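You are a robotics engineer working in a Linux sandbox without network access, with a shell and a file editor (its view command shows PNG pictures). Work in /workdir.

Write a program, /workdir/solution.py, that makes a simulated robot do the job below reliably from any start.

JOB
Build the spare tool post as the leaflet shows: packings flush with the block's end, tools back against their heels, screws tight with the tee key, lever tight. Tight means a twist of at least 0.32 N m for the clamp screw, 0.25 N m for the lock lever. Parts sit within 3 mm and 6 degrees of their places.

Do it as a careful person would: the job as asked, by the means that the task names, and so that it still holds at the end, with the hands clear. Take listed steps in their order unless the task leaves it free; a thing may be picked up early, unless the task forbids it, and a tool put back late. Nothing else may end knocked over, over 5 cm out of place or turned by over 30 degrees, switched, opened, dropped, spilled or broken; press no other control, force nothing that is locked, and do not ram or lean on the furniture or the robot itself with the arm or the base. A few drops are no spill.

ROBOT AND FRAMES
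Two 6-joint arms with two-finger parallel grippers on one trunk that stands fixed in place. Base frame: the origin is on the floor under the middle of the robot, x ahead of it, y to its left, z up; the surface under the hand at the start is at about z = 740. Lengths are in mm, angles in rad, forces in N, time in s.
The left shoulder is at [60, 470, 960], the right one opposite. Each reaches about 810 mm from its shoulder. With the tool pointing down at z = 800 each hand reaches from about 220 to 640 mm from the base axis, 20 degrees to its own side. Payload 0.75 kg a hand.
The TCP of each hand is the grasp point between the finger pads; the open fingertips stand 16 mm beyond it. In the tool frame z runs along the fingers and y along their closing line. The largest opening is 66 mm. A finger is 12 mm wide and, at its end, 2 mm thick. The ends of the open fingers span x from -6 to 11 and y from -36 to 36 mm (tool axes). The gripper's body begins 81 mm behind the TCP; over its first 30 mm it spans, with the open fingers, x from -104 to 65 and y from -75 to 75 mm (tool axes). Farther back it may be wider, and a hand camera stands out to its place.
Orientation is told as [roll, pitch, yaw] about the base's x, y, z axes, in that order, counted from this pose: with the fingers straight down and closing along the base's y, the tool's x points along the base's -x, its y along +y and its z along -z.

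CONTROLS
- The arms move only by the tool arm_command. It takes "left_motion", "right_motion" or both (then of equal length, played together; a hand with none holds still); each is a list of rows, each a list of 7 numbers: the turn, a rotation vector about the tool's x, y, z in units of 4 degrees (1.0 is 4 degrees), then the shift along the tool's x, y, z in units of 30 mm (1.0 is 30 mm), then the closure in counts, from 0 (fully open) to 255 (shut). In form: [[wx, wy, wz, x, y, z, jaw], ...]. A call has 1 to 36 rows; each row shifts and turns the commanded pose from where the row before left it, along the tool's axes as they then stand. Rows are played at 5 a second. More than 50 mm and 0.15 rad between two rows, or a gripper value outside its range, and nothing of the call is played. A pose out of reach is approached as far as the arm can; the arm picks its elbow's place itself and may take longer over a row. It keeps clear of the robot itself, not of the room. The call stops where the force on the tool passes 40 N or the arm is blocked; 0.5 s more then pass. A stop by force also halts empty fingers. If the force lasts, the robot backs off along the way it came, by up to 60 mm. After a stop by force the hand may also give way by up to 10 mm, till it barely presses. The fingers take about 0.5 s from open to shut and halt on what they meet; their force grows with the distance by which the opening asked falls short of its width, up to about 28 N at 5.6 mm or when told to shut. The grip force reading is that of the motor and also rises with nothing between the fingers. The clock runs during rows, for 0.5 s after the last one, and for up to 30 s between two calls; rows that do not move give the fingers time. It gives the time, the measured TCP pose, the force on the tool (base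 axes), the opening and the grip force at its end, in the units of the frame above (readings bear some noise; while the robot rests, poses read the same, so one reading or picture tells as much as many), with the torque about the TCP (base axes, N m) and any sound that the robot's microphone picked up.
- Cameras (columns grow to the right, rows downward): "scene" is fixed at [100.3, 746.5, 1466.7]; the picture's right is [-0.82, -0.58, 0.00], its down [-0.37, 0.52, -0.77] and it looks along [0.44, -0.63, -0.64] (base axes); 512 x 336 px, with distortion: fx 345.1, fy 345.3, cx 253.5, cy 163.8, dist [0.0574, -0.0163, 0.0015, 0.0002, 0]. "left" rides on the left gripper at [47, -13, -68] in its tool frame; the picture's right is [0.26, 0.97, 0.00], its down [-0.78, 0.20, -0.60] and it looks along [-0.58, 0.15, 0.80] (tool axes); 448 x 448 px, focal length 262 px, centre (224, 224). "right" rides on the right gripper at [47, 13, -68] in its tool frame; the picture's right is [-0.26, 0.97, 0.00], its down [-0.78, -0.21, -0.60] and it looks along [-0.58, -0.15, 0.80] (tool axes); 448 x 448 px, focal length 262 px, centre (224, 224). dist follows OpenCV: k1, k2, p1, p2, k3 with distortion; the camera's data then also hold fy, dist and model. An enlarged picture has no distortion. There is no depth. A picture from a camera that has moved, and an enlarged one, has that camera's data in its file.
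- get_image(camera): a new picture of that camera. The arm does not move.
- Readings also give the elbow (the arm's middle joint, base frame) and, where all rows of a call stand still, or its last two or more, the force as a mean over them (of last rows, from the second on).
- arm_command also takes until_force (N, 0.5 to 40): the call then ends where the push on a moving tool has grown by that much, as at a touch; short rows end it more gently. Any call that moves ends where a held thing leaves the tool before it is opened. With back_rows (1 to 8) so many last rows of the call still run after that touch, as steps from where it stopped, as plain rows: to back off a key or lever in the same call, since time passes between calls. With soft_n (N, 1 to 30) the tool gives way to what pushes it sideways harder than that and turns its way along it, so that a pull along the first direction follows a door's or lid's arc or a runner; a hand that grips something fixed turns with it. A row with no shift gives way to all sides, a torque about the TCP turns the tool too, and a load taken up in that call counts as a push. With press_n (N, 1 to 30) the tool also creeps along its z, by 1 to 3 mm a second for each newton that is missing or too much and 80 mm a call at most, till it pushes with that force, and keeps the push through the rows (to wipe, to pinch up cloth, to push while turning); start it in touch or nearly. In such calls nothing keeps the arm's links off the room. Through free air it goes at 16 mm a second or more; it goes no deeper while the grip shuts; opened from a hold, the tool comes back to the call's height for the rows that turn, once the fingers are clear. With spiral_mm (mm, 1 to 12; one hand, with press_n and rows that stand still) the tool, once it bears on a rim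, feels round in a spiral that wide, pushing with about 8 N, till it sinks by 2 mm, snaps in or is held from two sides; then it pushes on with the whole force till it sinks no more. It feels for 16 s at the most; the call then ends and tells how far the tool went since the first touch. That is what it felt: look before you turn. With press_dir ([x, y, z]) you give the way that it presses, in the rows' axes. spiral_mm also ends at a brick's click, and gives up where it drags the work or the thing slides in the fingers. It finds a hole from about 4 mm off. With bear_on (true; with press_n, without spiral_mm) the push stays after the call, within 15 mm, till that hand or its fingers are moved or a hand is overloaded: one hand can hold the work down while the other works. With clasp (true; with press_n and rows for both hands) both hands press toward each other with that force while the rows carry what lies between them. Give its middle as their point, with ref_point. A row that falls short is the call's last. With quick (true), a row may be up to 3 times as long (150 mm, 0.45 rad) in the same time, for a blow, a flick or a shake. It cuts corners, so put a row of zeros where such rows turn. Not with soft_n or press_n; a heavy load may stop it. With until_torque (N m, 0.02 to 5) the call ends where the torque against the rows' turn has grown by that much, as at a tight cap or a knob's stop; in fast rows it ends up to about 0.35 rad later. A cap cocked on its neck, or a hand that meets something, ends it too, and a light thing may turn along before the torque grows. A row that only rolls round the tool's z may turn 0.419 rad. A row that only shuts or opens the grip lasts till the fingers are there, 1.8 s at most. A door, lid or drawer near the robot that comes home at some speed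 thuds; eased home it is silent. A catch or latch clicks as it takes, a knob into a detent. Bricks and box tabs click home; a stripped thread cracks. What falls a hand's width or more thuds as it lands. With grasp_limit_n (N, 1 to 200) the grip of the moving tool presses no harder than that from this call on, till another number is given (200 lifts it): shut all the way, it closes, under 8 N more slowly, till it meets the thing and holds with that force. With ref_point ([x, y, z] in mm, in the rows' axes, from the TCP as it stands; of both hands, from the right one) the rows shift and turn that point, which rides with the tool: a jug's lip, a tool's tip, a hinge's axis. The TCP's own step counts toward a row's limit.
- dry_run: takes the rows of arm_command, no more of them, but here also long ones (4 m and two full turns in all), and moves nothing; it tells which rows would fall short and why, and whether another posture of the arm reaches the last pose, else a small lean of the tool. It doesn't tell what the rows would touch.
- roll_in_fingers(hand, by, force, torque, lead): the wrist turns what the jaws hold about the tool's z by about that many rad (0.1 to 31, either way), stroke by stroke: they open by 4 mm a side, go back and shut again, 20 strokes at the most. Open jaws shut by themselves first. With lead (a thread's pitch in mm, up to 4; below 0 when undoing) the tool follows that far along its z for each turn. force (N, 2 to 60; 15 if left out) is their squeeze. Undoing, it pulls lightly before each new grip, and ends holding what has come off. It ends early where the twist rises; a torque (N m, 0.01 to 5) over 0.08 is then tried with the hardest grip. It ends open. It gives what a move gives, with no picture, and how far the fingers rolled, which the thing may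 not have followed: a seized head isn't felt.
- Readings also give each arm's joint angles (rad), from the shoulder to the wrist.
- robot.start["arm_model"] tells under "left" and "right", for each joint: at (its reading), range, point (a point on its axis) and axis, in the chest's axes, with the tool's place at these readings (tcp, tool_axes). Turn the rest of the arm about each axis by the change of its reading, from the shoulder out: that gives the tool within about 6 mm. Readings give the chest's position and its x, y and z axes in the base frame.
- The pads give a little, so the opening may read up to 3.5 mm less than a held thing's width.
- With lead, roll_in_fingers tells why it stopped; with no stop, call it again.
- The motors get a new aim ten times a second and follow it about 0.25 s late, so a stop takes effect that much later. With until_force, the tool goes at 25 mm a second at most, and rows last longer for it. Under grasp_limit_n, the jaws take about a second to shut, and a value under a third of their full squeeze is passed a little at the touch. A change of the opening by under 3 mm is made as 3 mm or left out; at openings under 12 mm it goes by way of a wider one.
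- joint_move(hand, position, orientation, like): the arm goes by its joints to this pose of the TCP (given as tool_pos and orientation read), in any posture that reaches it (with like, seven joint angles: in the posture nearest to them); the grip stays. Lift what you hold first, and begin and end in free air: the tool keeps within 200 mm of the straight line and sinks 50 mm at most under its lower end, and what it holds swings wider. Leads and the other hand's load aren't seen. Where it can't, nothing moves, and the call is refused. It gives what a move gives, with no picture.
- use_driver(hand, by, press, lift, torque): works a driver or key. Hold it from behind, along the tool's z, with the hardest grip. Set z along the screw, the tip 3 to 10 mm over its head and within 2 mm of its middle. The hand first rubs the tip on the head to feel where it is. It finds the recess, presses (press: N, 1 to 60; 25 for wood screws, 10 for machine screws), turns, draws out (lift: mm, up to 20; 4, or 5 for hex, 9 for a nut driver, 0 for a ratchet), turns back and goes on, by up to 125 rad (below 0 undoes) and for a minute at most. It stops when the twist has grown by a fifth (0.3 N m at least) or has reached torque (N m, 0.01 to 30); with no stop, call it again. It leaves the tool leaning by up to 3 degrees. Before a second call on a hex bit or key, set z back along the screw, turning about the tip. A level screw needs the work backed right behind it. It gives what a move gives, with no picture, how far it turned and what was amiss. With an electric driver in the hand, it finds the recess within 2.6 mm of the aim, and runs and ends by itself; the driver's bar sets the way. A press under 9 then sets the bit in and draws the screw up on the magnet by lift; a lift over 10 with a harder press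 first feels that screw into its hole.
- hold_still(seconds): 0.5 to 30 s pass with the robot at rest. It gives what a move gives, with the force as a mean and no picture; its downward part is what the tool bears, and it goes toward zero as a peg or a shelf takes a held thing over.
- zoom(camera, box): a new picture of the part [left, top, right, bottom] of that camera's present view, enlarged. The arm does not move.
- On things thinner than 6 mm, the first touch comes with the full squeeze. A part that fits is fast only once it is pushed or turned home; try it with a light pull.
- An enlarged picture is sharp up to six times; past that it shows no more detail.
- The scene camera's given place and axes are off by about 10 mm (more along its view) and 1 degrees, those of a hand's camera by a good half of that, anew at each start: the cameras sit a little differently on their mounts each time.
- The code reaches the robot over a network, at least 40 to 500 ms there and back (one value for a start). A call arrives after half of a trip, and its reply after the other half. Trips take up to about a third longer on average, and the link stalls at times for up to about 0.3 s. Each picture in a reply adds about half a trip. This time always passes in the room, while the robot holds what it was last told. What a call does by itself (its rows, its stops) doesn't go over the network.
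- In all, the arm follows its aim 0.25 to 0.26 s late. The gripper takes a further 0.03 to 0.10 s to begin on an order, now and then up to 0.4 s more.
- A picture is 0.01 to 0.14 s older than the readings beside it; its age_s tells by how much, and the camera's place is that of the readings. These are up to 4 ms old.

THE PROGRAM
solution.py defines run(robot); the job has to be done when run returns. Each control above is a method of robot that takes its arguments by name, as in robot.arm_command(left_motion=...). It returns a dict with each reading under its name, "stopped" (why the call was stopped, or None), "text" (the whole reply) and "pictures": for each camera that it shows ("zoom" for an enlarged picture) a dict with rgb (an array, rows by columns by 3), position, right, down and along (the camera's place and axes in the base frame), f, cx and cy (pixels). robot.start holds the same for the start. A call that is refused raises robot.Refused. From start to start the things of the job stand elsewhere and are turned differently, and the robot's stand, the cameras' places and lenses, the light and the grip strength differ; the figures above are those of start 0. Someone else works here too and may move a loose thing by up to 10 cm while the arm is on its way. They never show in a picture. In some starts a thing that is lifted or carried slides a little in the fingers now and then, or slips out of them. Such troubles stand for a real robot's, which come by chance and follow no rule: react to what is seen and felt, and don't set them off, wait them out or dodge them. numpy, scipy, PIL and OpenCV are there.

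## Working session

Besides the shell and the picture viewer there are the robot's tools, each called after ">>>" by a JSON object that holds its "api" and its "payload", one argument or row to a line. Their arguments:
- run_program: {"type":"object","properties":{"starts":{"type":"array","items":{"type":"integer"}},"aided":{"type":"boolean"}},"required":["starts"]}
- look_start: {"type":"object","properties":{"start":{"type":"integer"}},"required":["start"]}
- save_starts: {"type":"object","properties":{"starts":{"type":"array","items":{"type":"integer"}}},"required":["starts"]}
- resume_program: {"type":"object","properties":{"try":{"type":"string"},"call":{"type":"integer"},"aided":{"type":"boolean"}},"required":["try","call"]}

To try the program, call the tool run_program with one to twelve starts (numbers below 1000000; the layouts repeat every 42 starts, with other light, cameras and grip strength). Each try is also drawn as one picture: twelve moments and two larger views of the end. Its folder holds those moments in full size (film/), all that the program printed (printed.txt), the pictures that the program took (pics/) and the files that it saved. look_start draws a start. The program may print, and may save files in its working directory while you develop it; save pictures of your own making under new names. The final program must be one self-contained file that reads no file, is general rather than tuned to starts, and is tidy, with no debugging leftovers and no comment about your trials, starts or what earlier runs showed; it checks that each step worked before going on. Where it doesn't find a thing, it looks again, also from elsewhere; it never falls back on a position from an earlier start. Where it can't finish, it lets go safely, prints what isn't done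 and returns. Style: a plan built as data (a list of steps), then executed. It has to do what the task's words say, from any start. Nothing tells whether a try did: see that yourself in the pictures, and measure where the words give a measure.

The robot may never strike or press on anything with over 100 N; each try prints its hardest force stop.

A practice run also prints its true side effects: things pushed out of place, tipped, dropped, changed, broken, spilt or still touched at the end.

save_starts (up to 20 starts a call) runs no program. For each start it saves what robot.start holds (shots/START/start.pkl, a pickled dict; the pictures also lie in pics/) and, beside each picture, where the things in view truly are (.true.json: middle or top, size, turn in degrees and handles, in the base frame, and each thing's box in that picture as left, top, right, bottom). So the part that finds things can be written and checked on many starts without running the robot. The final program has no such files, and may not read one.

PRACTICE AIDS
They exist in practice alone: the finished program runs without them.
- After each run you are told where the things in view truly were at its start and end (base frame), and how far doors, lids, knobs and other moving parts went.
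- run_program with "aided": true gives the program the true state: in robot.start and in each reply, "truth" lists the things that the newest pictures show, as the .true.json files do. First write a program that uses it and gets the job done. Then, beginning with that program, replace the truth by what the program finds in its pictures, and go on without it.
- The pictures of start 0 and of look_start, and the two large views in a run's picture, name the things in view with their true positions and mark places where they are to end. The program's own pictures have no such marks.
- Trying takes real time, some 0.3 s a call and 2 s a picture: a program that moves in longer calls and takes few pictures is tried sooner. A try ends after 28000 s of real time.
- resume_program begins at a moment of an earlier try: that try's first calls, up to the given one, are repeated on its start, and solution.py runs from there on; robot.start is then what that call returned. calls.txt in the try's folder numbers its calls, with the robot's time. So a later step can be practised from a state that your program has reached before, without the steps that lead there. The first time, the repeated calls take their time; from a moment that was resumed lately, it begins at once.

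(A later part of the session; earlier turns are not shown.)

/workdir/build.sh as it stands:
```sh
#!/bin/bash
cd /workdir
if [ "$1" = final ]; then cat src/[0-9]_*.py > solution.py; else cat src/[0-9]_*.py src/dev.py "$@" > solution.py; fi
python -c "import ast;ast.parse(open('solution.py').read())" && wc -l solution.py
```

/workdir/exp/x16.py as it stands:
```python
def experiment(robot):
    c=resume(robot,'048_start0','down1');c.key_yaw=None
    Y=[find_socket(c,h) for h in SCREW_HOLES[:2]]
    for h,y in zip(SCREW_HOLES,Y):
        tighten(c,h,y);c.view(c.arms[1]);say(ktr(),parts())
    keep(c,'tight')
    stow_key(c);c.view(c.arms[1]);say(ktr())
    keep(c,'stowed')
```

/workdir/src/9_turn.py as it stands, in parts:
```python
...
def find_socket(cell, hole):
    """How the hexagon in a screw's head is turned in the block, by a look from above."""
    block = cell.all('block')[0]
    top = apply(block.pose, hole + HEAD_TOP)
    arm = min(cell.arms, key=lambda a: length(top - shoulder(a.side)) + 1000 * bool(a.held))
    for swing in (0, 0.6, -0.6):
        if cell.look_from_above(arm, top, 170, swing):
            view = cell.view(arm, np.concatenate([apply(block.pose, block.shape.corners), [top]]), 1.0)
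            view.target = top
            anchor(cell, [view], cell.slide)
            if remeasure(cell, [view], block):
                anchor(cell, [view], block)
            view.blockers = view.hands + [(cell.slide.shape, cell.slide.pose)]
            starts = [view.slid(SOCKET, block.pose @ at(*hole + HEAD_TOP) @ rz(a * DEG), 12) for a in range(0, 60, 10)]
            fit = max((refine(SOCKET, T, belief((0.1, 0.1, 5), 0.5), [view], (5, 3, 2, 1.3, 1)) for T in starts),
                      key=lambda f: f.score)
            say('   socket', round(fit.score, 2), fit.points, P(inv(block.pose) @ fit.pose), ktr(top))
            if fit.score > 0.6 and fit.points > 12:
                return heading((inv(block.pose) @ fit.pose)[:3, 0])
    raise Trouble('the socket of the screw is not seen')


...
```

```bash
cd /workdir && cat src/6_cell.py src/7_grasp.py
```

```text
# ---------------------------------------------------------------- the work cell

SURVEY_SPOTS = [(-160, 420), (0, 430), (150, 380), (130, 170), (-10, 220), (-160, 220), (-150, 30)]


@dataclass(eq=False)
class Thing:
    kind: str
    pose: np.ndarray
    mounted: bool = False
    in_hand: np.ndarray = field(default_factory=lambda: np.eye(4))

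    @property
    def shape(self):
        return SHAPES[self.kind]

    @property
    def middle(self):
        return apply(self.pose, self.shape.middle)


class Cell:
    """The two arms, and what is known of the things round them."""

    def __init__(self, robot):
        self.robot = robot
        self.arms = left, right = [Arm(robot, side) for side in SIDES]
        left.twin, right.twin = right, left
        self.slide, self.table, self.key_yaw, self.things, self.sightings = None, None, None, [], []

    def standing(self, *but):
        """All the things that are in no hand."""
        return [t for t in self.things if t not in but and all(t is not arm.held for arm in self.arms)]

    def obstacles(self, *but):
        return np.concatenate([apply(t.pose, t.shape.skin[0]) for t in self.standing(*but)] + [np.zeros((1, 3))])

    def view(self, arm, points=None, margin=1.25):
        view, other = arm.view(points, margin), arm.twin
        view.hands = view.blockers + [(gripper_shape(round(other.opening)), other.pose)]
        return self.aimed(view, None)

    def aimed(self, view, thing):
        """The view, with whatever is mounted or held as blockers of the sight on this thing."""
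        view.blockers = view.hands + [(t.shape, t.pose) for t in self.standing(thing) if t.mounted]
        view.blockers += [(a.held.shape, a.pose @ a.held.in_hand) for a in self.arms if a.held not in (None, thing)]
        return view

    # ---- moving about

    def home(self, arm):
        return pose(tool_axes(0.15 * SIDES[arm.side]), shoulder(arm.side) + [300, 50 * SIDES[arm.side], 60])

    def apart(self, arm, q):
        """The gap between the hands and forearms, with this arm at the joint angles q."""
        mine, theirs = arm.balls(q), arm.twin.balls(arm.twin.q)
        return (length(mine[:, None, :3] - theirs[:, :3]) - mine[:, 3:] - theirs[:, 3]).min()

    def free_way(self, arm, goal):
        """Joint readings from here to the goal, over whatever stands in between; None if there are none."""
        points, opening, other = self.obstacles(), max(arm.opening, OPEN * (1 - arm.jaw / 255)), arm.twin
        if other.held:
            points = np.concatenate([points, apply(other.pose, gripper_shape(round(other.opening)).skin[0]),
                                     apply(other.pose @ other.held.in_hand, other.held.shape.skin[0])])

        def gap_at(q):
            T = arm.true_pose(q)
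            load = room(arm.held.shape, T @ arm.held.in_hand, points) if arm.held else np.inf
            return min(load, trunk_gap(T), room(gripper_shape(round(opening)), T, points))

        first, last = (gap_at(q) - 2 for q in (arm.q, goal))
        for wanted, rise in itertools.product((22, 12, 6), (0, 40, 80, 130, 190, 260)):
            floor = min(forward(arm.side, q)[2, 3] for q in (arm.q, goal))
            tops = [q - np.eye(6)[1] * max(0, floor + rise - forward(arm.side, q)[2, 3]) / abs(leverage(arm.side, q)[1])
                    for q in (arm.q, goal)]
            way = joint_line(arm.side, arm.q, *tops, goal)
            if all(gap_at(q) > min(wanted, first + 2 * k, last + 2 * (len(way) - 1 - k)) for k, q in enumerate(way)):
                return way

    def open_jaw(self, arm, opening):
        """Sets an empty hand's opening for its next move, after drawing back to where there is room for it."""
        points = self.obstacles()
        back = next((b for b in range(0, 80, 20) if room(gripper_shape(round(opening)), arm.pose @ at(z=-b), points) > 8), 80)
        if back:
            arm.glide(arm.pose @ at(z=-back), step=10)
        arm.set_jaw(opening)

    def travel(self, arm, T, opening=OPEN):
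        """Goes to a pose through free air; the other arm makes room if it has to."""
        if not arm.held:
            self.open_jaw(arm, opening)
        if arm.jolted:
            arm.wake(at(z=15) @ arm.pose)
        for back in (0, 30, 60):
            if way := self.free_way(arm, arm.joints(T @ at(z=-back))):
                way += [arm.joints(T @ at(z=-b)) for b in range(back - 15, -1, -15)]
                self.make_room(arm, way)
                return arm.follow(way)
        raise Trouble(f'the {arm.side} arm has no free way')

    def make_room(self, arm, way):
        other = arm.twin
        away = other.held or length(gap(other.pose, self.home(other))[3:]) < 30
        if not away and min(self.apart(arm, q) for q in way) < 20:
            self.travel(other, self.home(other))

    # ---- calibration

    def find_fingers(self, arm):
        """Measures where the camera sits from the fingers in its pictures."""
        arm.wake(pose(tool_axes(0.2 * SIDES[arm.side], 0.9), shoulder(arm.side) + [370, 110 * SIDES[arm.side], 140]))
        for _ in range(3):
            view = arm.view()
            view.camera, view.blockers, outline = arm.lens, [], finger_outline(arm.opening)
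            starts = [view.slid(outline, at(*arm.lens[:3, 2] * depth), 40) for depth in range(-12, 13, 4)]
            fit = max((refine(outline, T, belief(0.5, 5), [view], pivot=arm.lens[:3, 3]) for T in starts),
                      key=lambda f: f.score)
            if fit.score > 0.45:
                arm.lens = inv(fit.pose) @ arm.lens
                return
            arm.glide(arm.pose @ ry(-0.25))
        raise Trouble(f'the {arm.side} camera does not show its fingers')

    def find_slide(self, arm):
        """Looks for the green plate of the slide and returns the picture's best fit."""
        for x, y in ((480, 0), (480, 130), (480, -130), (600, 0), (380, 0)):
            T = arm.looking(np.array([x, y, TABLE]), 370, arm.azimuth((x, y)) / 2, 0.15)
            if arm.leeway(T) < 0:
                continue
            self.travel(arm, T)
            view, shape, fits = arm.view(), SHAPES['slide'], []
            for dx, dy in itertools.product((-70, 70), (-80, 20, 120)):
                start = view.slid(shape, at(x + dx, y + dy, TABLE + SLIDE_HEIGHT), 60, level=True)
                start = view.slid(shape, start, 16, level=True)
                fits.append(refine(shape, start, belief(4, 20), [view]))
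            fit = max(fits, key=lambda f: f.score * min(f.points, 100))
            if fit.score > 0.55 and fit.points > 60:
                return view, fit
        raise Trouble('the slide is not found')

    def note_slide(self, view, fit):
        """Adds a sighting of the slide, and solves for its place and the errors of both arms."""
        spread = np.linalg.inv(fit.information + belief(20, 100)) + np.linalg.inv(belief(0.05, 0.25))
        weight = np.linalg.cholesky(np.linalg.inv(spread)).T
        self.sightings.append((view.arm, view.q, view.arm.lens @ inv(view.camera) @ fit.pose, weight))
        spreads = np.array([1.5 * DEG] * 6 + [0.3 * DEG] * 2 + [0.25 * DEG] * 3 + [1.0] * 3)

        def residuals(x):
            errors = dict(zip(self.arms, x[4:].reshape(2, -1) * spreads))
            slide = at(x[0], x[1], TABLE + SLIDE_HEIGHT + x[2]) @ rz(x[3] * DEG)
            seen = [w @ gap(arm.true_pose(q, errors[arm]) @ T, slide) for arm, q, T, w in self.sightings]
            return np.concatenate(seen + [[x[2] / 0.3, x[3] / 10], x[4:]])

        x = np.concatenate([fit.pose[:2, 3], [0, 0]] + [arm.errors / spreads for arm in self.arms])
        x = least_squares(residuals, x, loss='soft_l1', f_scale=2.0, max_nfev=12).x
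        for arm, errors in zip(self.arms, x[4:].reshape(2, -1) * spreads):
            arm.errors = errors
        if self.slide is None:
            self.slide = Thing('slide', np.eye(4), mounted=True)
            self.things.append(self.slide)
        self.slide.pose = at(x[0], x[1], TABLE + SLIDE_HEIGHT + x[2]) @ rz(x[3] * DEG)

    def calibrate(self, arm):
        self.note_slide(*self.find_slide(arm))
        shape, centre = self.slide.shape, apply(self.slide.pose, (0, -20, 15))
        for swing, tilt, roll, distance in ((0, 10, 0, 270), (-35, 15, 0, 260), (0, 0, -50, 270), (0, 0, 50, 270),
                                            (40, 15, 0, 260), (25, 35, 0, 230), (0, 45, 0, 300), (-25, 35, 0, 230),
                                            (0, 20, 0, 210)):
            poses = [arm.looking(centre, distance, arm.azimuth(centre) + swing * DEG, (tilt + more) * DEG, roll * DEG)
                     for more in (0, 10, 20)]
            poses = [T for T in poses if arm.leeway(T) > 0.05 and T[2, 3] > TABLE + 150]
            if poses:
                self.travel(arm, poses[0])
                view = self.aimed(self.view(arm, apply(self.slide.pose, shape.corners), 1.1), self.slide)
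                start = view.slid(shape, self.slide.pose, 40)
                fit = refine(shape, start, belief(2, 8), [view])
                if fit.score > 0.5:
                    self.note_slide(view, fit)
        if sum(sighting[0] is arm for sighting in self.sightings) < 4:
            raise Trouble(f'the {arm.side} arm could not be calibrated')
        self.travel(arm, self.home(arm))

    # ---- finding things

    def look_from_above(self, arm, spot, distance, swing=0.0, pixel=(0, -0.42)):
        """Brings the camera over a spot, as steeply as the arm and the things round it allow."""
        for farther, tilt in itertools.product((0, 50, 100), range(0, 70, 10)):
            T = arm.looking(spot, distance + farther, arm.azimuth(spot) + swing, tilt * DEG, pixel=pixel)
            if arm.leeway(T) > 0.05 and room(gripper_shape(66), T, self.obstacles()) > 20:
                self.travel(arm, T)
                return True
        return False

    def survey(self, shift=(0, 0), swing=0.0):
        """Pictures the whole table and finds all the loose things anew."""
        stud, views = self.slide.pose[:3, 3], []
        for arm in self.arms:
            for x, y in np.add(SURVEY_SPOTS, shift):
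                if self.look_from_above(arm, stud + [x, -y * SIDES[arm.side], -SLIDE_HEIGHT], 310, swing):
                    views.append(self.view(arm))
            self.travel(arm, self.home(arm))
        chart = Chart(views, stud[:2] + [-260, -620], stud[:2] + [450, 620])
        self.table = chart.places[cv2.erode(chart.table, np.ones((31, 31)), borderValue=0) > 0][::40]
        self.things = [t for t in self.things if t.mounted or t not in self.standing()]
        for kind in LIES:
            for _ in range(COUNTS.get(kind, 1) - len(self.all(kind))):
                if (T := chart.pick_out(kind)) is not None:
                    self.things.append(Thing(kind, T))

    def all(self, kind):
        return [t for t in self.things if t.kind == kind]

    def inspect(self, thing):
        """Looks closely from two sides; tells whether the thing is still there, and corrects its pose."""
        centre, reach = thing.middle, thing.shape.radius + 14
        arm, views = min(self.arms, key=lambda a: length(centre - shoulder(a.side))), []
        for swing in (-0.6, 0.6, 0):
            if len(views) < 2 and self.look_from_above(arm, centre, 150 + 1.3 * reach, swing):
                views.append(self.view(arm, centre + reach * circle(8), 1.0))
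        chart = Chart(views, centre[:2] - reach - 10, centre[:2] + reach + 10)
        for t in self.all(thing.kind):
            if t is not thing:
                chart.strike(t.shape, t.pose)
        T = chart.pick_out(thing.kind) if views else None
        if T is not None and length(apply(T, thing.shape.middle) - centre) < 22:
            thing.pose = T
            return True
        return False

    def locate(self, kind):
        """A loose thing of this kind, freshly looked at."""
        for shift, swing in (((0, 0), 0.0), ((40, -50), 0.5), ((-20, 50), -0.5), (None, None)):
            loose = [t for t in self.all(kind) if not t.mounted]
            for thing in sorted(loose, key=lambda t: -t.middle[2] + length(t.middle - self.slide.middle) / 100):
                if self.inspect(thing):
                    return thing
                break
            if shift:
                self.survey(shift, swing)
        raise Trouble(f'no {kind} is found')


def room(shape, T, points, floor=True):
    """The gap that a shape at T leaves to the table and to the points."""
    corners = apply(T, shape.corners)
    near = ((points > corners.min(0) - 25) & (points < corners.max(0) + 25)).all(1)
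    return shape.distance(apply(inv(T), points[near])).min(initial=min(25, corners[:, 2].min() - TABLE) if floor else 25)


def joint_line(side, *corners):
    """Joint angles on straight lines between the corners, in steps that make a row."""
    way = []
    for a, b in zip(corners, corners[1:]):
        speed = jacobian(side, (a + b) / 2) @ (b - a)
        n = int(np.ceil(max(length(speed[3:]) / 28, length(speed[:3]) / 0.11, abs(b - a).max() / 0.13)))
        way += [a + (b - a) * k / n for k in range(1, n + 1)]
    return way or [corners[-1]]



# ---------------------------------------------------------------- grasps, and how to get a thing from here to there

def turns(n):
    return [rz(2 * np.pi * k / n) for k in range(n)]


def flipped(poses, height):
    return poses + [T @ at(z=height) @ rx(np.pi) for T in poses]


SYMMETRIES = {'sleeve': flipped(turns(24), 48), 'ring': flipped(turns(1), 8), 'collar': flipped(turns(24), 28),
              'washer': flipped(turns(24), 5), 'screw': turns(36), 'key': turns(2), 'block': turns(2)}

# Where a kind of thing may be pinched: the pose of the pinch (closing along its y), its width, and its cost.
PINCHES = {
    'sleeve': [(at(z=34), 18, 0)],
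    'ring': [(T @ at(z=z), 54, z - 5) for T in turns(24)[:12] for z in (5, 7)],
    'block': [(at(z=36), 56, 0.3), (rz(QUARTER) @ at(z=32), 52, 0)],
    'packing': [(at(-35, 0, z), 12, 0) for z in (7, 10)] + [(at(x, 0, z), 12, z - 3) for x in (0, 33) for z in (3, 4, 5, 5.5, 6)]
               + [(at(-35.5, 0, 12.5) @ rz(QUARTER), 7, 2)],
    'tool': [(at(x, 0, z), 12, abs(x) / 60) for x, z in ((-40, 9), (-40, 10.5), (0, 7), (30, 7))],
    'screw': [(at(z=26), 13, 0)],
    'collar': [(at(z=19), 24, 0)],
    'washer': [(at(z=z), 28, z - 2.5) for z in (2.5, 3.5, 4.5)],
    'lever': [(T @ at(z=z), 30, 0) for T in turns(24)[:12] for z in (10, 20)],
    'key': [(at(z=98), 14, 0)] + [(T @ at(z=z), 6, 0) for T in turns(6)[:3] for z in (20, 50)],
}
DEPTHS = {'key': 7}
SPARE, WIDE, LOOK = 10.0, 42.0, 45.0


@functools.lru_cache(None)
def grasps(kind):
    """Tool poses in the thing's frame, with their widths and costs."""
    skin, found = SHAPES[kind].skin[0], []
    for (pinch, width, cost), flip, k in itertools.product(PINCHES[kind], turns(2), range(48)):
        G = pinch @ flip @ ry(k * np.pi / 24) @ at(z=DEPTHS.get(kind, 2)) @ at(*-TIP)
        if G[2, 2] < 0.2 and all(gripper_shape(width + 2).distance(apply(inv(G @ at(z=-back)), skin[::2])).min() > 0
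                                 for back in (0, 20)):
            found.append((G, width, cost))
    return [np.array(column) for column in zip(*found)]


def strain(arm, way):
    """How awkward a run of tool poses is for an arm, which is least exact when stretched; infinite if it cannot."""
    way = np.array(way)
    T = way.reshape(-1, 4, 4)
    leeway, q = arm.leeway(T), inverse(arm.side, T)
    cost = np.where((leeway > 0.03) & (T[:, 2, 2] < -0.3), (0.3 / (abs(leeway) + 0.1)) ** 2 + (1.3 / q[:, 2]) ** 4, np.inf)
    swing = np.ptp(q.reshape(*way.shape[:-2], 6), axis=0).max(-1)
    return np.where(swing < 2.8, cost.reshape(way.shape[:-2]).max(0), np.inf)


class Stance:
    """All the ways to hold a thing at one pose and through the motions in way: costs by arm, symmetry and grasp."""

    def __init__(self, cell, thing, T, way=(at(z=22), at(z=45)), symmetries=None):
        self.cell, self.thing, self.way = cell, thing, way
        G, self.widths, costs = grasps(thing.kind)
        self.places = T @ np.array(symmetries or SYMMETRIES.get(thing.kind, turns(1)))
        self.tools = self.places[:, None] @ G
        lowest = (self.tools[..., 2, :3] @ gripper_shape(20).corners.T).min(2) + self.tools[..., 2, 3]
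        above = lowest - min(TABLE, apply(T, thing.shape.corners)[:, 2].min()) > 0.7
        self.costs = np.full((2, *above.shape), np.inf)
        for cost, arm in zip(self.costs, cell.arms):
            tools = self.tools[above]
            moved = [tools, tools @ at(z=-LOOK)] + [motion @ tools for motion in way]
            cost[above] = strain(arm, moved) + (costs + 0 * above)[above] / 2
        self.checked = set()

    def check(self, a, g):
        """Charges the best way with this arm and grasp for its closeness to other things, if that is not done yet."""
        s = self.costs[a, :, g].argmin()
        if (a, s, g) in self.checked:
            return True
        self.checked.add((a, s, g))
        T, points = self.tools[s, g], self.cell.obstacles(self.thing)
        loose = min(OPEN, self.widths[g] + SPARE)
        poses = [(loose, T @ at(z=-back)) for back in (0, 15, 30)] + [(max(loose, WIDE), T @ at(z=-LOOK))]
        poses += [(self.widths[g], motion @ T) for motion in self.way]
        free = min(room(gripper_shape(round(opening)), U, points, floor=False) for opening, U in poses)
        self.costs[a, s, g] += 6 / (free + 0.5) if free > 0.8 else np.inf
        return False

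    def verified(self):
        """The checked cost of each arm and grasp."""
        for a, g in np.argwhere(self.costs.min(1) < np.inf):
            while self.costs[a, :, g].min() < np.inf and not self.check(a, g):
                pass
        return self.costs.min(1)

    def choice(self, a, g):
        return self.places[self.costs[a, :, g].argmin()]


def resting_places(cell, thing):
    """Stances at which a thing may be set down and taken anew."""
    corners = apply(LIES[thing.kind][0], thing.shape.corners)
    free = KDTree(cell.obstacles(thing)[:, :2]).query(cell.table[:, :2])[0] - length(corners[:, :2]).max()
    reach = np.array([length(cell.table - shoulder(side)) for side in SIDES])
    spots = {(cost + 5 * np.maximum(60 - free, 0) + 1000 * (free < 12)).argmin()
             for cost in (*abs(reach - 420), reach.max(0))}
    lies = [T for T in LIES[thing.kind] if lean(T) < 0.1 and apply(T, thing.shape.corners)[:, 2].min() < 0.1]
    lie = (lies or LIES[thing.kind])[0]
    return [Stance(cell, thing, at(*cell.table[k]) @ T @ lie)
            for k in spots for T in turns(1 if is_round(thing.kind) and lies else 12)]


def plan_transfer(cell, thing, goals):
    """The first leg of the cheapest way to one of the goals: arm, grasp, the pose to take and the stance to reach."""
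    start = Stance(cell, thing, thing.pose)
    for stops in ([], None):
        stances = goals + (resting_places(cell, thing) if stops is None else [])
        best = np.array([stance.costs.min(1) for stance in stances])
        while True:
            to_go = [np.where(np.arange(len(stances)) < len(goals), 0, np.inf)]
            for _ in range(2):
                holding = (best + to_go[-1][:, None, None]).min(0)
                to_go.append(np.where(to_go[0] == 0, 0, (best + holding).min((1, 2)) + 8))
            here, chain, total = start, [], None
            for remaining in to_go[::-1]:
                sums = here.costs.min(1) + best + remaining[:, None, None]
                k, a, g = np.unravel_index(sums.argmin(), sums.shape)
                total = sums[k, a, g] if total is None else total
                chain.append((here, stances[k], a, g))
                here = stances[k]
                if k < len(goals):
                    break
            if total > (12 if stops == [] else 1e6):
                break
            if all([stance.check(a, g) for *ends, a, g in chain for stance in ends]):
                _, end, a, g = chain[0]
                return cell.arms[a], g, start.choice(a, g), end
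            for _, stance, *_ in chain:
                best[stances.index(stance)] = stance.costs.min(1)
    raise Trouble(f'there is no way to take the {thing.kind} to its place')
```

```bash
cd /workdir && cat src/2_vision.py src/4_find.py src/dev.py
```

```text
# ---------------------------------------------------------------- models and how they are fitted to pictures

class Shape:
    """A union of convex solids, with the edges that a camera sees on them."""

    def __init__(self):
        self.solids, self.lines, self.rims, self.rods, self.sampled = [], [], [], [], {}

    def hull(self, corners, paint='steel'):
        self.solids.append((ConvexHull(corners), paint))
        return self

    def line(self, *corners):
        self.lines += [np.array(pair, float) for pair in zip(corners, corners[1:])]
        return self

    def rim(self, centre, radius, normal=Z):
        self.rims.append((along(normal, centre), radius))
        return self

    def box(self, low, high, paint='steel', edges='xyz'):
        corners = np.array(list(itertools.product(*zip(low, high))), float)
        for a, b in itertools.combinations(corners, 2):
            if (a != b).sum() == 1 and 'xyz'[(a != b).argmax()] in edges:
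                self.line(a, b)
        return self.hull(corners, paint)

    def rounded_box(self, low, high, radius, paint):
        inner = Shape().box(np.add(low, radius), np.subtract(high, radius))
        self.rods += [(along(b - a, a), length(b - a), radius) for a, b in inner.lines]
        bulges = radius * unit(np.array(list(itertools.product((-1, -0.4, 0, 0.4, 1), repeat=3))))
        return self.hull((inner.corners[:, None] + bulges).reshape(-1, 3), paint)

    def rod(self, start, end, radius, paint='steel', rims=(0, 1)):
        T, height = along(np.subtract(end, start), start), length(np.subtract(end, start))
        self.rods.append((T, height, radius))
        self.rims += [(T @ at(z=k * height), radius) for k in rims]
        return self.hull(np.concatenate([apply(T @ at(z=z), radius * circle(16)) for z in (0, height)]), paint)

    def planes(self):
        faces = [np.unique(hull.equations.round(6), axis=0) for hull, _ in self.solids]
        return np.concatenate(faces), np.cumsum([0] + [len(f) for f in faces[:-1]])

    def corners(self):
        return np.concatenate([hull.points[hull.vertices] for hull, _ in self.solids])

    def middle(self):
        return (self.corners.min(0) + self.corners.max(0)) / 2

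    def radius(self):
        return length(self.corners - self.middle).max()

    def skin(self):
        """Points all over the surface, and the paint of each."""
        points, paints = [], []
        for hull, paint in self.solids:
            found, step = [], np.clip(np.cbrt(hull.volume) / 10, 1.5, 5 if self.radius < 200 else 10)
            for triangle in hull.points[hull.simplices]:
                n = int(2 * length(triangle - triangle[[1, 2, 0]]).max() / step) + 1
                i, j = np.triu_indices(n + 1)
                found.append(np.stack([i, j - i, n - j], 1) @ triangle / n)
            found = np.concatenate(found)
            points.append(found[np.unique(np.floor(found / step + 0.01), axis=0, return_index=True)[1]])
            paints += [paint] * len(points[-1])
        return np.concatenate(points), np.array(paints)

    def distance(self, points):
        """How far each point is outside the shape (less than the true distance near corners)."""
        planes, firsts = self.planes
        return np.maximum.reduceat(points @ planes[:, :3].T + planes[:, 3], firsts, 1).min(1)

    def hides(self, eye, points, inset=0.25):
        planes, firsts = self.planes
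        near = points @ planes[:, :3].T + planes[:, 3] + inset
        fall = near - (planes[:, :3] @ eye + planes[:, 3] + inset)
        cut = near / np.where(abs(fall) < 1e-9, 1e-9, fall)
        enter = np.maximum.reduceat(np.where(fall > -1e-9, cut, 0), firsts, 1)
        leave = np.minimum.reduceat(np.where(fall > -1e-9, 1, cut), firsts, 1)
        return (np.maximum(enter, 0) < np.minimum(leave, 1)).any(1)

    def edges(self, eye, step):
        """Points on the edges that the shape itself leaves in sight, and the edges' directions."""
        step = 1.4 ** round(np.log(step) / np.log(1.4))
        if step not in self.sampled:
            pieces = [sample_line(a, b, step) for a, b in self.lines]
            for T, radius in self.rims:
                ring = circle(max(8, int(2 * np.pi * radius / step)))
                pieces.append((apply(T, radius * ring), np.cross(Z, ring) @ T[:3, :3].T))
            self.sampled[step] = [tuple(np.concatenate(part) for part in zip(*pieces))]
        pieces = list(self.sampled[step])
        for T, height, radius in self.rods:
            e = apply(inv(T), eye)
            for side in (-1, 1):
                foot = T @ rz(heading(e) + side * np.arccos(min(1, radius / length(e[:2]))))
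                pieces.append(sample_line(*apply(foot, [[radius, 0, 0], [radius, 0, height]]), step))
        points, directions = (np.concatenate(part) for part in zip(*pieces))
        seen = ~self.hides(eye, points) if self.solids else np.ones(len(points), bool)
        return points[seen], directions[seen]


def circle(n):
    a = np.arange(n) * 2 * np.pi / n
    return np.stack([np.cos(a), np.sin(a), 0 * a], 1)


def sample_line(a, b, step):
    n = max(1, int(length(b - a) / step))
    return a + np.outer((np.arange(n) + 0.5) / n, b - a), np.tile(unit(b - a), (n, 1))


MARGIN = 60
TINTS = {'table': [(0.3, 0.1), (0.45, 0.16)], 'steel': [(0.06, 0.04), (0.14, 0.16)],
         'brass': [(0.23, 0.6), (0.08, 0.4)], 'wood': [(0.28, 0.4)], 'bronze': [(0.52, 0.42), (0.65, 0.6)],
         'green': [(-0.45, 0.4)], 'red': [(0.8, 0.12)]}
PAINTS = [*TINTS, 'dark']


def edge_strength(across, lengthwise):
    g = np.maximum(across - 1.5 * lengthwise, 0) ** 2
    return g / (g + 0.025 ** 2)


class View:
    """A picture with the pose of its camera, and the (shape, pose) pairs that may block its sight."""

    def __init__(self, picture, camera, blockers=()):
        self.rgb, self.f, self.camera, self.blockers = picture['rgb'], picture['f'], camera, list(blockers)
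        self.centre = np.array([picture['cx'], picture['cy']]) - 0.5
        smooth = cv2.GaussianBlur(self.rgb.astype(np.float32), (0, 0), 1.0)
        level = cv2.GaussianBlur(smooth.mean(2), (0, 0), 5)[..., None] + 14
        self.gx, self.gy = (cv2.Sobel(smooth, cv2.CV_32F, *d, scale=1 / 8) / level for d in ((1, 0), (0, 1)))

    def pixels(self, points):
        P = apply(inv(self.camera), points)
        return self.centre + self.f * P[..., :2] / np.maximum(P[..., 2:], 1)

    def ground(self, pixels, height):
        """Where the rays through these pixels meet a level plane."""
        flat = (np.asarray(pixels, float) - self.centre) / self.f
        rays = flat @ self.camera[:3, :2].T + self.camera[:3, 2]
        return self.camera[:3, 3] + rays * (height - self.camera[2, 3]) / np.minimum(rays[..., 2:], -0.05)

    def sees(self, points):
        u, eye = self.pixels(points), self.camera[:3, 3]
        seen = ((u > 2) & (u < len(self.rgb) - 3)).all(1) & ((points - eye) @ self.camera[:3, 2] > 15)
        for shape, T in self.blockers:
            rays, middle = points[seen] - eye, apply(T, shape.middle) - eye
            if (length(np.cross(unit(rays), middle)) < shape.radius).any():
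                seen[seen] = ~shape.hides(apply(inv(T), eye), apply(inv(T), points[seen]))
        return seen

    def outline(self, shape, T, spacing=7):
        """The points of a shape's edges in sight, their pixels and the edges' normals there."""
        eye = apply(inv(T), self.camera[:3, 3])
        points, directions = shape.edges(eye, max(0.5, spacing * length(eye) / self.f))
        points = apply(T, points)
        seen = self.sees(points)
        points, directions = points[seen], directions[seen] @ T[:3, :3].T
        u = self.pixels(points)
        return points, u, unit(self.pixels(points + 0.01 * directions) - u)[:, ::-1] * [1, -1]

    def crossings(self, u, normals, reach):
        """The picture's edges met along each normal: how far away they are and how clear."""
        steps, tangents = np.arange(-reach, reach + 1), normals[:, ::-1] * [1, -1]
        gx = gy = 0
        for aside in (-1.5, 0, 1.5):
            where = ((u + aside * tangents)[:, None] + steps[:, None] * normals[:, None]).astype(np.float32)
            gx, gy = (s + cv2.remap(g, where, None, cv2.INTER_LINEAR) / 3 for s, g in ((gx, self.gx), (gy, self.gy)))
        across, lengthwise = (length(gx * d[:, None, :1] + gy * d[:, None, 1:]) for d in (normals, tangents))
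        a, b, c = across[:, :-2], across[:, 1:-1], across[:, 2:]
        offsets = steps[1:-1] + np.clip((a - c) / np.minimum(2 * (a - 2 * b + c), -1e-9), -0.5, 0.5)
        return offsets, np.where((b >= a) & (b > c), edge_strength(b, lengthwise[:, 1:-1]), 0)

    def edge_maps(self):
        """For eight directions, how near each pixel is to an edge with that normal."""
        maps = []
        for c, s, _ in circle(16)[:8]:
            g = edge_strength(length(self.gx * c + self.gy * s), length(self.gy * c - self.gx * s))
            maps.append(cv2.GaussianBlur(cv2.dilate(g.astype(np.float32), np.ones((3, 3))), (0, 0), 1.5))
        return np.pad(maps, ((0, 0), (MARGIN, MARGIN), (MARGIN, MARGIN)))

    def paints(self):
        """How much each pixel looks like each paint, by the logarithms of red / green and green / blue."""
        logs = np.log(cv2.GaussianBlur(self.rgb.astype(np.float32), (0, 0), 1.0) + 18)
        u, v, level = logs[..., 0] - logs[..., 1], logs[..., 1] - logs[..., 2], logs[..., 0]
        misfit = np.array([np.min([(u - a) ** 2 + (v - b) ** 2 for a, b in tints], 0) for tints in TINTS.values()])
        like = np.exp((misfit.min(0) - misfit) / 0.01)
        like /= like.sum(0)
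        glare = like[1] * (self.rgb[..., 1] > 225) / 2
        like[1:3] += [-glare, glare]
        usual = np.average(level, weights=like[0] + 1e-6)
        return np.dstack([*like, like[1] * np.clip(0.5 + 3 * (usual - level), 0, 1)])

    def silhouette(self, *placed):
        """For each pixel, the number of the paint that the (shape, pose) pairs put there, else 0."""
        mask = np.zeros(self.rgb.shape[:2], np.uint8)
        for shape, T in placed:
            for hull, paint in shape.solids:
                corners = apply(T, hull.points)
                if ((corners - self.camera[:3, 3]) @ self.camera[:3, 2]).max() > 15:
                    outline = cv2.convexHull(np.int32(8 * self.pixels(corners)))
                    cv2.fillConvexPoly(mask, outline, PAINTS.index(paint), shift=3)
        return mask

    def clear(self):
        """The pixels that no blocker covers."""
        return cv2.erode(np.uint8(self.silhouette(*self.blockers) == 0), np.ones((5, 5)), borderValue=0)

    def scale(self, point):
        """Pixels to the mm at a point."""
        return self.f / length(point - self.camera[:3, 3])

    def overlap(self, shape, T):
        """How well a shape covers its paints, and leaves none of them uncovered close by."""
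        mask = self.silhouette((shape, T))
        near = cv2.dilate(mask, np.ones((int(16 * self.scale(apply(T, shape.middle))) | 1,) * 2))
        where = (near > 0) & (self.clear > 0)
        paints, inside = self.paints[where], mask[where] > 0
        like = 0.6 * (1 - paints[:, 0]) + 0.4 * paints[np.arange(len(paints)), np.where(inside, mask[where], near[where])]
        return like[inside].sum() / (inside.sum() + like[~inside].sum() + 1)

    def best_shift(self, shape, T, reach):
        """The shift in pixels that lays a shape's edges best on the picture's, and how well."""
        points, u, normals = self.outline(shape, T, 8)
        total, reach = 0, int(min(reach, MARGIN))
        for (a, b), k in zip(u.round().astype(int) + MARGIN, np.round(heading(normals.T) * 8 / np.pi).astype(int) % 8):
            total = total + self.edge_maps[k, b - reach:b + reach + 1:2, a - reach:a + reach + 1:2]
        if len(u) == 0:
            return np.zeros(2), 0.0
        return np.array(np.unravel_index(total.argmax(), total.shape))[::-1] * 2 - reach, total.max() / (len(u) + 5)

    def slid(self, shape, T, reach, level=False):
        """A pose moved across the picture, or on its level, to where its edges fit best."""
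        middle = apply(T, shape.middle if shape.solids else np.zeros(3))
        shift, _ = self.best_shift(shape, T, reach)
        if level:
            return at(*self.ground(self.pixels(middle) + shift, middle[2]) - middle) @ T
        return at(*self.camera[:3, :2] @ shift * apply(inv(self.camera), middle)[2] / self.f) @ T


@dataclass
class Fit:
    pose: np.ndarray
    information: np.ndarray
    score: float
    points: int


def refine(shape, start, prior, views, widths=(8, 5, 3, 2, 1.3, 1), pivot=None):
    """Fits a shape's edges to the views.  The prior tells how well start is known, about the pivot."""
    to_pivot = np.eye(4) if pivot is None else at(*apply(inv(start), pivot))
    first = T = start @ to_pivot
    for width in widths:
        rows, offsets, strengths = [], [], []
        for view in views:
            points, u, normals = view.outline(shape, T @ inv(to_pivot))
            if len(points) < 3:
                continue
            P = apply(inv(view.camera), points)
            pull = view.f / P[:, 2:] * np.c_[normals, -(normals * P[:, :2]).sum(1) / P[:, 2]] @ view.camera[:3, :3].T
            rows.append(np.c_[np.cross(points - T[:3, 3], pull), pull])
            for store, found in zip((offsets, strengths), view.crossings(u, normals, int(3 * width + 2))):
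                store.append(found)
        if sum(map(len, rows)) < 8:
            return Fit(start, np.zeros((6, 6)), 0.0, 0)
        J, offsets, strengths = (np.concatenate(part) for part in (rows, offsets, strengths))
        step, so_far = np.zeros(6), gap(T, first)
        for _ in range(4):
            votes = strengths * np.exp(-0.5 * ((offsets - (J @ step)[:, None]) / width) ** 2)
            total = votes.sum(1)
            weights = total / (total + 0.25) / (2 * width) ** 2
            information = J.T @ (J * weights[:, None])
            wanted = (votes * offsets).sum(1) / (total + 1e-9)
            step = np.linalg.solve(information + prior, J.T @ (weights * wanted) - prior @ so_far)
        T = nudge(T, step)
    score = (strengths * np.exp(-0.5 * ((offsets - (J @ step)[:, None]) / 1.5) ** 2)).max(1).mean()
    return Fit(T @ inv(to_pivot), information, score, len(J))



# ---------------------------------------------------------------- finding loose things

LAYERS = np.array([3, 9, 15, 22, 30, 42, 100])
CELL = 2.0


class Chart:
    """The paints that some views show on level grids over a part of the table."""

    def __init__(self, views, low, high):
        self.views, self.low, self.struck = views, np.asarray(low, float), []
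        axes = [np.arange(a, b, CELL) for a, b in zip(low, high)]
        self.places = np.stack(np.meshgrid(*axes, [TABLE], indexing='ij'), -1)[:, :, 0]
        sums = np.zeros((len(LAYERS), *self.places.shape[:2], len(PAINTS)), np.float32)
        for view in views:
            K = np.array([[view.f, 0, view.centre[0]], [0, view.f, view.centre[1]], [0, 0, 1]])
            rays = np.dstack([*np.indices(view.clear.shape)[::-1], view.clear * 0 + 1]) @ np.linalg.inv(K).T
            steep = np.maximum(-unit(rays) @ view.camera[2, :3], 0)
            weighted = np.float32(view.paints * (view.clear * steep ** 4)[..., None])
            for layer, height in zip(sums, LAYERS):
                grid = np.array([[0, CELL, low[0]], [CELL, 0, low[1]], [0, 0, TABLE + height], [0, 0, 1]])
                layer += cv2.warpPerspective(weighted, K @ inv(view.camera)[:3] @ grid, layer.shape[1::-1],
                                             flags=cv2.WARP_INVERSE_MAP | cv2.INTER_NEAREST)
        total = sums[..., :len(TINTS)].sum(3, keepdims=True)
        self.paints = sums / (total + 1e-6)
        self.looks = ((total > 0) - self.paints[..., :1] + self.paints) / 2
        bare = cv2.erode(np.uint8(self.paints[0, ..., 0] > 0.8), np.ones((7, 7)))
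        patches = [c for c in cv2.findContours(bare, cv2.RETR_EXTERNAL, cv2.CHAIN_APPROX_SIMPLE)[0] if cv2.contourArea(c) > 150]
        self.table = cv2.fillConvexPoly(bare * 0, cv2.convexHull(np.concatenate(patches)), 1) if patches else bare + 1
        self.open = {paint: self.table.copy() for paint in PAINTS}

    def strike(self, shape, T):
        """Takes a thing that is accounted for out of the search."""
        self.struck.append((shape, T))
        for hull, paint in shape.solids:
            outline = cv2.convexHull(np.int32((apply(T, hull.points)[:, 1::-1] - self.low[::-1]) / CELL + 0.5))
            for struck in {paint} if paint == 'wood' else {paint, 'steel', 'dark'}:
                cv2.polylines(cv2.fillConvexPoly(self.open[struck], outline, 0), [outline], True, 0, 4)

    def cells(self, points):
        index = np.round((points[..., :2] - self.low) / CELL).astype(int)
        return tuple(np.clip(index[..., k], 0, self.places.shape[k] - 1) for k in (0, 1))

    def guesses(self, kind, lie, count):
        """The poses at which a kind of thing, lying so, matches the paints best; each with its score."""
        points, layers, paints, weights = stencil(kind, lie)
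        size, paint = int(SHAPES[kind].radius / CELL) | 1, np.bincount(paints).argmax()
        likely = cv2.blur(self.paints[np.bincount(layers).argmax(), ..., paint], (size, size)) > 0.12
        stride = 1 + size // 12
        seeds = self.places[::stride, ::stride][(likely & (self.open[PAINTS[paint]] > 0))[::stride, ::stride]]
        turns = 1 if is_round(kind) and lean(LIES[kind][lie]) < 0.1 else max(30, size // 4 * 2)
        yaws = np.arange(turns) * 2 * np.pi / turns
        scores = np.array([self.looks[(layers, *self.cells(seeds[:, None] + apply(rz(yaw), points)), paints)] @ weights
                           for yaw in yaws])
        found = []
        while len(found) < count and scores.max(initial=0) > 0.15:
            turn, seed = np.unravel_index(scores.argmax(), scores.shape)
            found.append((scores[turn, seed] - 0.06 * (lie > 0), at(*seeds[seed]) @ rz(yaws[turn]) @ LIES[kind][lie]))
            scores[np.ix_(abs(wrap(yaws - yaws[turn])) < 20 * DEG, length(seeds - seeds[seed]) < 0.7 * size * CELL)] = 0
        return found

    def candidates(self, kind):
        """Poses of a kind of thing with their scores for paint, edges and outline, the best first."""
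        shape, found = SHAPES[kind], []
        guesses = [g for lie in range(len(LIES[kind])) for g in self.guesses(kind, lie, 12 if kind == 'ring' else 5)]
        for score, T in sorted(guesses, key=lambda g: -g[0])[:14]:
            middle = apply(T, shape.middle)
            views = sorted(self.views, key=lambda v: -v.sees(apply(T, shape.corners)).mean() * v.scale(middle))[:2]
            T, looks = fit_lying(kind, T, views)
            if not any(same_place(shape, T, U) for other, U in self.struck if other is shape):
                found.append(((score + looks) / 3, T))
        return sorted(found, key=lambda f: -f[0])

    def pick_out(self, kind):
        """The pose of the clearest thing of a kind that is not yet accounted for, or None."""
        for score, T in self.candidates(kind)[:1]:
            if score > 0.42:
                self.strike(SHAPES[kind], T)
                return T


def same_place(shape, A, B):
    a, b = (apply(T, shape.skin[0])[:, :2] for T in (A, B))
    return (KDTree(a).query(b)[0] < 4).mean() > 0.45


def is_round(kind):
    return kind in ('sleeve', 'collar', 'washer', 'screw')


@functools.lru_cache(None)
def stencil(kind, lie):
    """Points on top of a lying thing, which count for it, and points just round it, which count against it."""
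    points, paints = SHAPES[kind].skin
    points = apply(LIES[kind][lie], points)
    layers = abs(points[:, 2:] - LAYERS).argmin(1)
    order = [k for k in np.argsort(-points[:, 2]) if abs(points[k, 2] - LAYERS[layers[k]]) < 7]
    top = np.array(order)[np.unique(np.round(points[order, :2] / 4), axis=0, return_index=True)[1]]
    tree, rng = KDTree(points[top, :2]), np.random.default_rng(0)
    around = points[rng.choice(top, 4000), :2] + rng.uniform(-1, 1, (4000, 2)) * max(8, SHAPES[kind].radius / 8)
    distance, nearest = tree.query(around)
    inside, outside = rng.permutation(top)[:60], np.flatnonzero(distance > 4)[:60]
    like = np.concatenate([inside, top[nearest[outside]]])
    return (np.c_[np.concatenate([points[inside, :2], around[outside]]), 0 * like], layers[like],
            np.array([PAINTS.index(p) for p in paints[like]]),
            np.concatenate([np.full(len(inside), 1 / len(inside)), np.full(len(outside), -1 / len(outside))]))


def fit_lying(kind, T, views):
    """Fits a thing that lies about at T, and scores the fit.  Only a packing may lean on something."""
    shape = SHAPES[kind]
    scale = views[0].scale(apply(T, shape.middle))
    T = views[0].slid(shape, T, max(4, max(5, shape.radius / 10) * scale), level=True)
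    prior = belief((8, 8, 8), (4, 4, 5)) if kind == 'packing' else belief((1, 1, 8), (4, 4, 1.5))
    T = refine(shape, T, prior, views, (6, 5, 4, 3, 2), apply(T, shape.middle)).pose
    fits = [(refine(shape, T, belief(0.7, 1.2), [view], (3, 2, 1.3), apply(T, shape.middle)), view) for view in views]
    scores = [fit.score + view.overlap(shape, fit.pose) for fit, view in fits if fit.points]
    return T, np.mean(scores) if scores else 0.0

import pickle,time,sys,os,traceback
np.set_printoptions(precision=2,suppress=True,linewidth=200)
class Dev: pass
D=Dev();D.views=[];D.tag='';D.calls=0;D.truth={};D.moves=[];D.t0=time.time();D.clock=0
class Spy:
    Refused=None
    def __init__(s,r): s.r=r;s.start=r.start;s.Refused=r.Refused
    def __getattr__(s,n):
        f=getattr(s.r,n)
        def g(**k):
            D.calls+=1;r=f(**k);D.last=r;D.clock=r.get('clock',D.clock)
            if r.get('stopped'): say('   !!',n,r['stopped'])
            if 'sound' in r.get('text','').lower() or 'heard' in r.get('text','').lower(): say('   SOUND',[l for l in r['text'].split('\n') if 'sound' in l.lower() or 'heard' in l.lower()])
            return r
        return g
_view=Arm.view
def _v(self,*a,**k):
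    v=_view(self,*a,**k);v.log=dict(png=cv2.imencode('.png',v.rgb)[1],f=v.f,c=v.centre+.5,camera=v.camera.copy(),tag=D.tag,call=D.calls,side=self.side,q=self.q.copy(),pose=self.pose,opening=self.opening,truth=D.last.get('truth'),fits=[],lens=self.lens.copy());D.views.append(v.log);return v
Arm.view=_v
_refine=refine
def kind_of(sh): return next((k for k,v in SHAPES.items() if v is sh),None)
def refine(shape,start,prior,views,*a,**k):
    f=_refine(shape,start,prior,views,*a,**k)
    for v in views:
        if hasattr(v,'log'): v.log['fits'].append((kind_of(shape),f.pose,f.score,f.points,start,v.camera.copy()))
    return f
def P(T): return f"[{T[0,3]:.1f} {T[1,3]:.1f} {T[2,3]:.1f} | "+' '.join(f'{a:.1f}' for a in Rotation.from_matrix(T[:3,:3]).as_euler('xyz',degrees=True))+']'
def G(A,B): g=gap(A,B);return f"(rot {g[:3]/DEG} mm {g[3:]})"
D.out=None
def say(*a):
    if D.out is None: D.out=open('log.txt','w')
    print(f'{D.calls:4d} {D.clock:5.0f}s',*a,file=D.out,flush=True)
def dump():
    pickle.dump(D.views,open('log.pkl','wb'));pickle.dump(D.moves,open('moves.pkl','wb'));say('real',round(time.time()-D.t0),'cpu',round(time.process_time()))
def state_of(c):
    T=c.things;ix=lambda t:None if t is None else T.index(t)
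    return dict(things=[dict(t.__dict__) for t in T],arms=[{**{k:v for k,v in a.__dict__.items() if k not in('robot','reply','held','twin')},'held':ix(a.held)} for a in c.arms],extra={k:v for k,v in c.__dict__.items() if k not in('robot','arms','slide','things','sightings','watch')})
def keep(c,name):
    pickle.dump(dict(state_of(c),call=D.calls),open(f'state_{name}.pkl','wb'));say('== kept',name)
def restore(robot,s):
    c=Cell.__new__(Cell);c.robot=robot;c.things=[Thing(**t) for t in s['things']];c.slide=c.things[0];c.sightings=[];c.arms=[];c.__dict__.update(s['extra'])
    for a in s['arms']:
        A=Arm.__new__(Arm);A.jolted=False;A.__dict__.update(a);A.robot=robot;A.rows=[];A.held=None if a['held'] is None else c.things[a['held']];c.arms.append(A)
    c.arms[0].twin,c.arms[1].twin=c.arms[::-1]
    D.calls=s['call'];return c
def run(robot):
    robot=Spy(robot)
    try: experiment(robot)
    except Exception: say(traceback.format_exc())
    dump()

_follow=Arm.follow
def _f(self,path,*a,**k):
    q0=self.q.copy();lead=self.lead.copy();band=self.band.copy()
    try: _follow(self,path,*a,**k)
    finally: D.moves.append(dict(side=self.side,tag=D.tag,call=D.calls,q0=q0,path=np.array(path),q=self.q.copy(),lead=lead,band=band,cmd=inverse(self.side,self.command),W=np.r_[self.reply[self.side+'_ft_torque'],self.reply[self.side+'_contact_force']]))
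Arm.follow=_f

def traced(name,info=None):
    f=globals()[name]
    def g(*a,**k):
        old=D.tag;D.tag=name
        try: r=f(*a,**k)
        finally: D.tag=old
        if info: say(' ',name,info(r,*a))
        return r
    globals()[name]=g
traced('take',lambda r,c,a,t,T,g:f"{t.kind} {a.side} moved {G(t.pose,T)} opening {a.opening} of {a.width} tilt {180-lean(a.pose)/DEG:.0f} score {D.views[-1]['fits'][-1][2]:.2f}")
traced('set_down',lambda r,c,a,T:P(T));traced('gauge',lambda r,c,a,t,*b:[[(f[0],round(f[2],2),f[3]) for f in v['fits']] for v in D.views[-2:]])
_insp=Cell.inspect
def _i(s,t):
    old=D.tag;D.tag='inspect';p=t.pose;r=_insp(s,t);D.tag=old;say('  inspect',t.kind,r,P(t.pose),G(t.pose,p));return r
Cell.inspect=_i
def resume(robot,run,name):
    s=pickle.load(open(f'/workdir/runs/{run}/state_{name}.pkl','rb'))
    old='fitted' in s['things'][0]
    if old: s['things'][0]['mounted']=s['things'][0].pop('fitted')
    c=restore(robot,s)
    if old:
        c.things+=[Thing(k,T) for k,T in pickle.load(open(f'/workdir/tmp/found{run.split("start")[1]}.pkl','rb'))]
        c.table=c.slide.pose[:3,3]+np.array([(x,y,-53.6) for x in range(-200,300,12) for y in range(-590,550,12)])
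    for a in c.arms: a.reply=robot.start
    return c
def shots(c,arm,pt,r,tag):
    D.tag=tag
    return [c.view(a,pt+r*np.r_[np.eye(3),-np.eye(3)],1.0) for a in (arm,arm.twin)]
def tr(name,near,r=14):
    T=[t for v in D.views[-2:] for t in (v['truth'] or []) if name in t['name'] and length(np.subtract(t['centre'][:2],near[:2]))<r and t['centre'][2]>795]
    return (T[-1]['centre'],T[-1]['yaw'],T[-1]['tilt']) if T else None
def FT(a): return a.reply[a.side+'_contact_force'],a.reply[a.side+'_ft_torque']
def ktr(near=None):
    T=[t for t in D.views[-1]['truth'] or [] if 'tee key' in t['name'] or ('clamp' in t['name'] and t['centre'][2]>800 and (near is None or length(np.subtract(t['centre'][:2],near[:2]))<8)) or 'slotted' in t['name']]
    return ' '.join(f"{t['name'][-5:]}{[int(v) for v in t['centre']]}y{t['yaw']:.0f}t{t['tilt']}" for t in T)
def parts():
    T=D.views[-1]['truth'] or [];b=[t for t in T if 'tool block' in t['name']]
    if not b: return None
    b=b[0];B=at(*b['centre'])@rz((wrap((b['yaw']-90)*DEG,np.pi)));row=[]
    for n in ('packing','lathe tool'):
        for t in sorted([t for t in T if n in t['name'] and 'rest' not in t['name'] and length(np.subtract(t['centre'],b['centre']))<45],key=lambda t:-t['centre'][1]):
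            row.append(apply(inv(B),t['centre'])[:2].round(1).tolist())
    return b['yaw'],b['tilt'],row
```

```bash
cd /workdir && sed -i 's/if fit.score > 0.6 and fit.points > 12:/if fit.score > 0.75 and fit.points >= 9:/' src/9_turn.py && ./build.sh exp/x16.py
```

```text
2013 solution.py
```

>>> {"api": "resume_program", "payload": {
  "try": "048_start0",
  "call": 952,
  "aided": true
}}

```text
start 0: the program ran to its end; ended at 2388 s after 41 calls; force stops 0; side effects: none; picture: runs/052_start0/film.png
truly, at the start (base frame, mm): bronze pivot sleeve middle [442.0, 23.0, 764.0], turned 88.0 degrees; seating ring middle [723.0, 318.0, 744.0], turned 32.0 degrees; slotted tool block middle [529.0, 233.0, 761.0], turned 90.0 degrees; heeled packing middle [431.0, 447.0, 748.0], turned -113.0 degrees; green lathe tool middle [679.0, 426.0, 746.0], turned -100.0 degrees; heeled packing middle [402.0, 303.0, 748.0], turned 177.0 degrees; green lathe tool middle [540.0, 388.0, 746.0], turned -107.0 degrees; tall post collar middle [542.0, -382.0, 754.0], turned 34.0 degrees; brass thrust washer middle [659.0, -107.0, 762.0], turned -126.0 degrees; clamp screw middle [412.0, -49.0, 745.0], turned -64.0 degrees; clamp screw middle [546.0, -171.0, 745.0], turned -115.0 degrees; clamp screw middle [367.0, -268.0, 745.0], turned 87.0 degrees; clamp screw middle [370.0, -354.0, 745.0], turned 96.0 degrees; lock lever middle [650.0, -264.0, 751.0], turned -16.0 degrees; screw block middle [450.0, -280.0, 751.0], turned -90.0 degrees; washer peg middle [659.0, -107.0, 752.0], turned -126.0 degrees
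truly, at the end (base frame, mm): bronze pivot sleeve middle [560.0, 30.0, 818.0], turned 122.0 degrees; seating ring middle [560.0, 30.0, 798.0], turned -92.0 degrees; slotted tool block middle [560.0, 29.0, 823.0], turned 86.0 degrees; heeled packing middle [573.0, 7.0, 820.0], turned 86.0 degrees; green lathe tool middle [556.0, 8.0, 823.0], turned 86.0 degrees; heeled packing middle [549.0, 51.0, 820.0], turned -94.0 degrees; green lathe tool middle [566.0, 49.0, 823.0], turned -94.0 degrees; tall post collar middle [542.0, -382.0, 754.0], turned 34.0 degrees; brass thrust washer middle [659.0, -107.0, 762.0], turned -126.0 degrees; clamp screw middle [572.0, 7.0, 844.0], turned -63.0 degrees; clamp screw middle [575.0, 49.0, 844.0], turned 104.0 degrees; clamp screw middle [367.0, -268.0, 745.0], turned 87.0 degrees; clamp screw middle [370.0, -354.0, 745.0], turned 96.0 degrees; lock lever middle [650.0, -264.0, 751.0], turned -16.0 degrees; red tee key middle [575.0, 49.0, 908.0], turned 138.0 degrees; washer peg middle [659.0, -107.0, 752.0], turned -126.0 degrees
```

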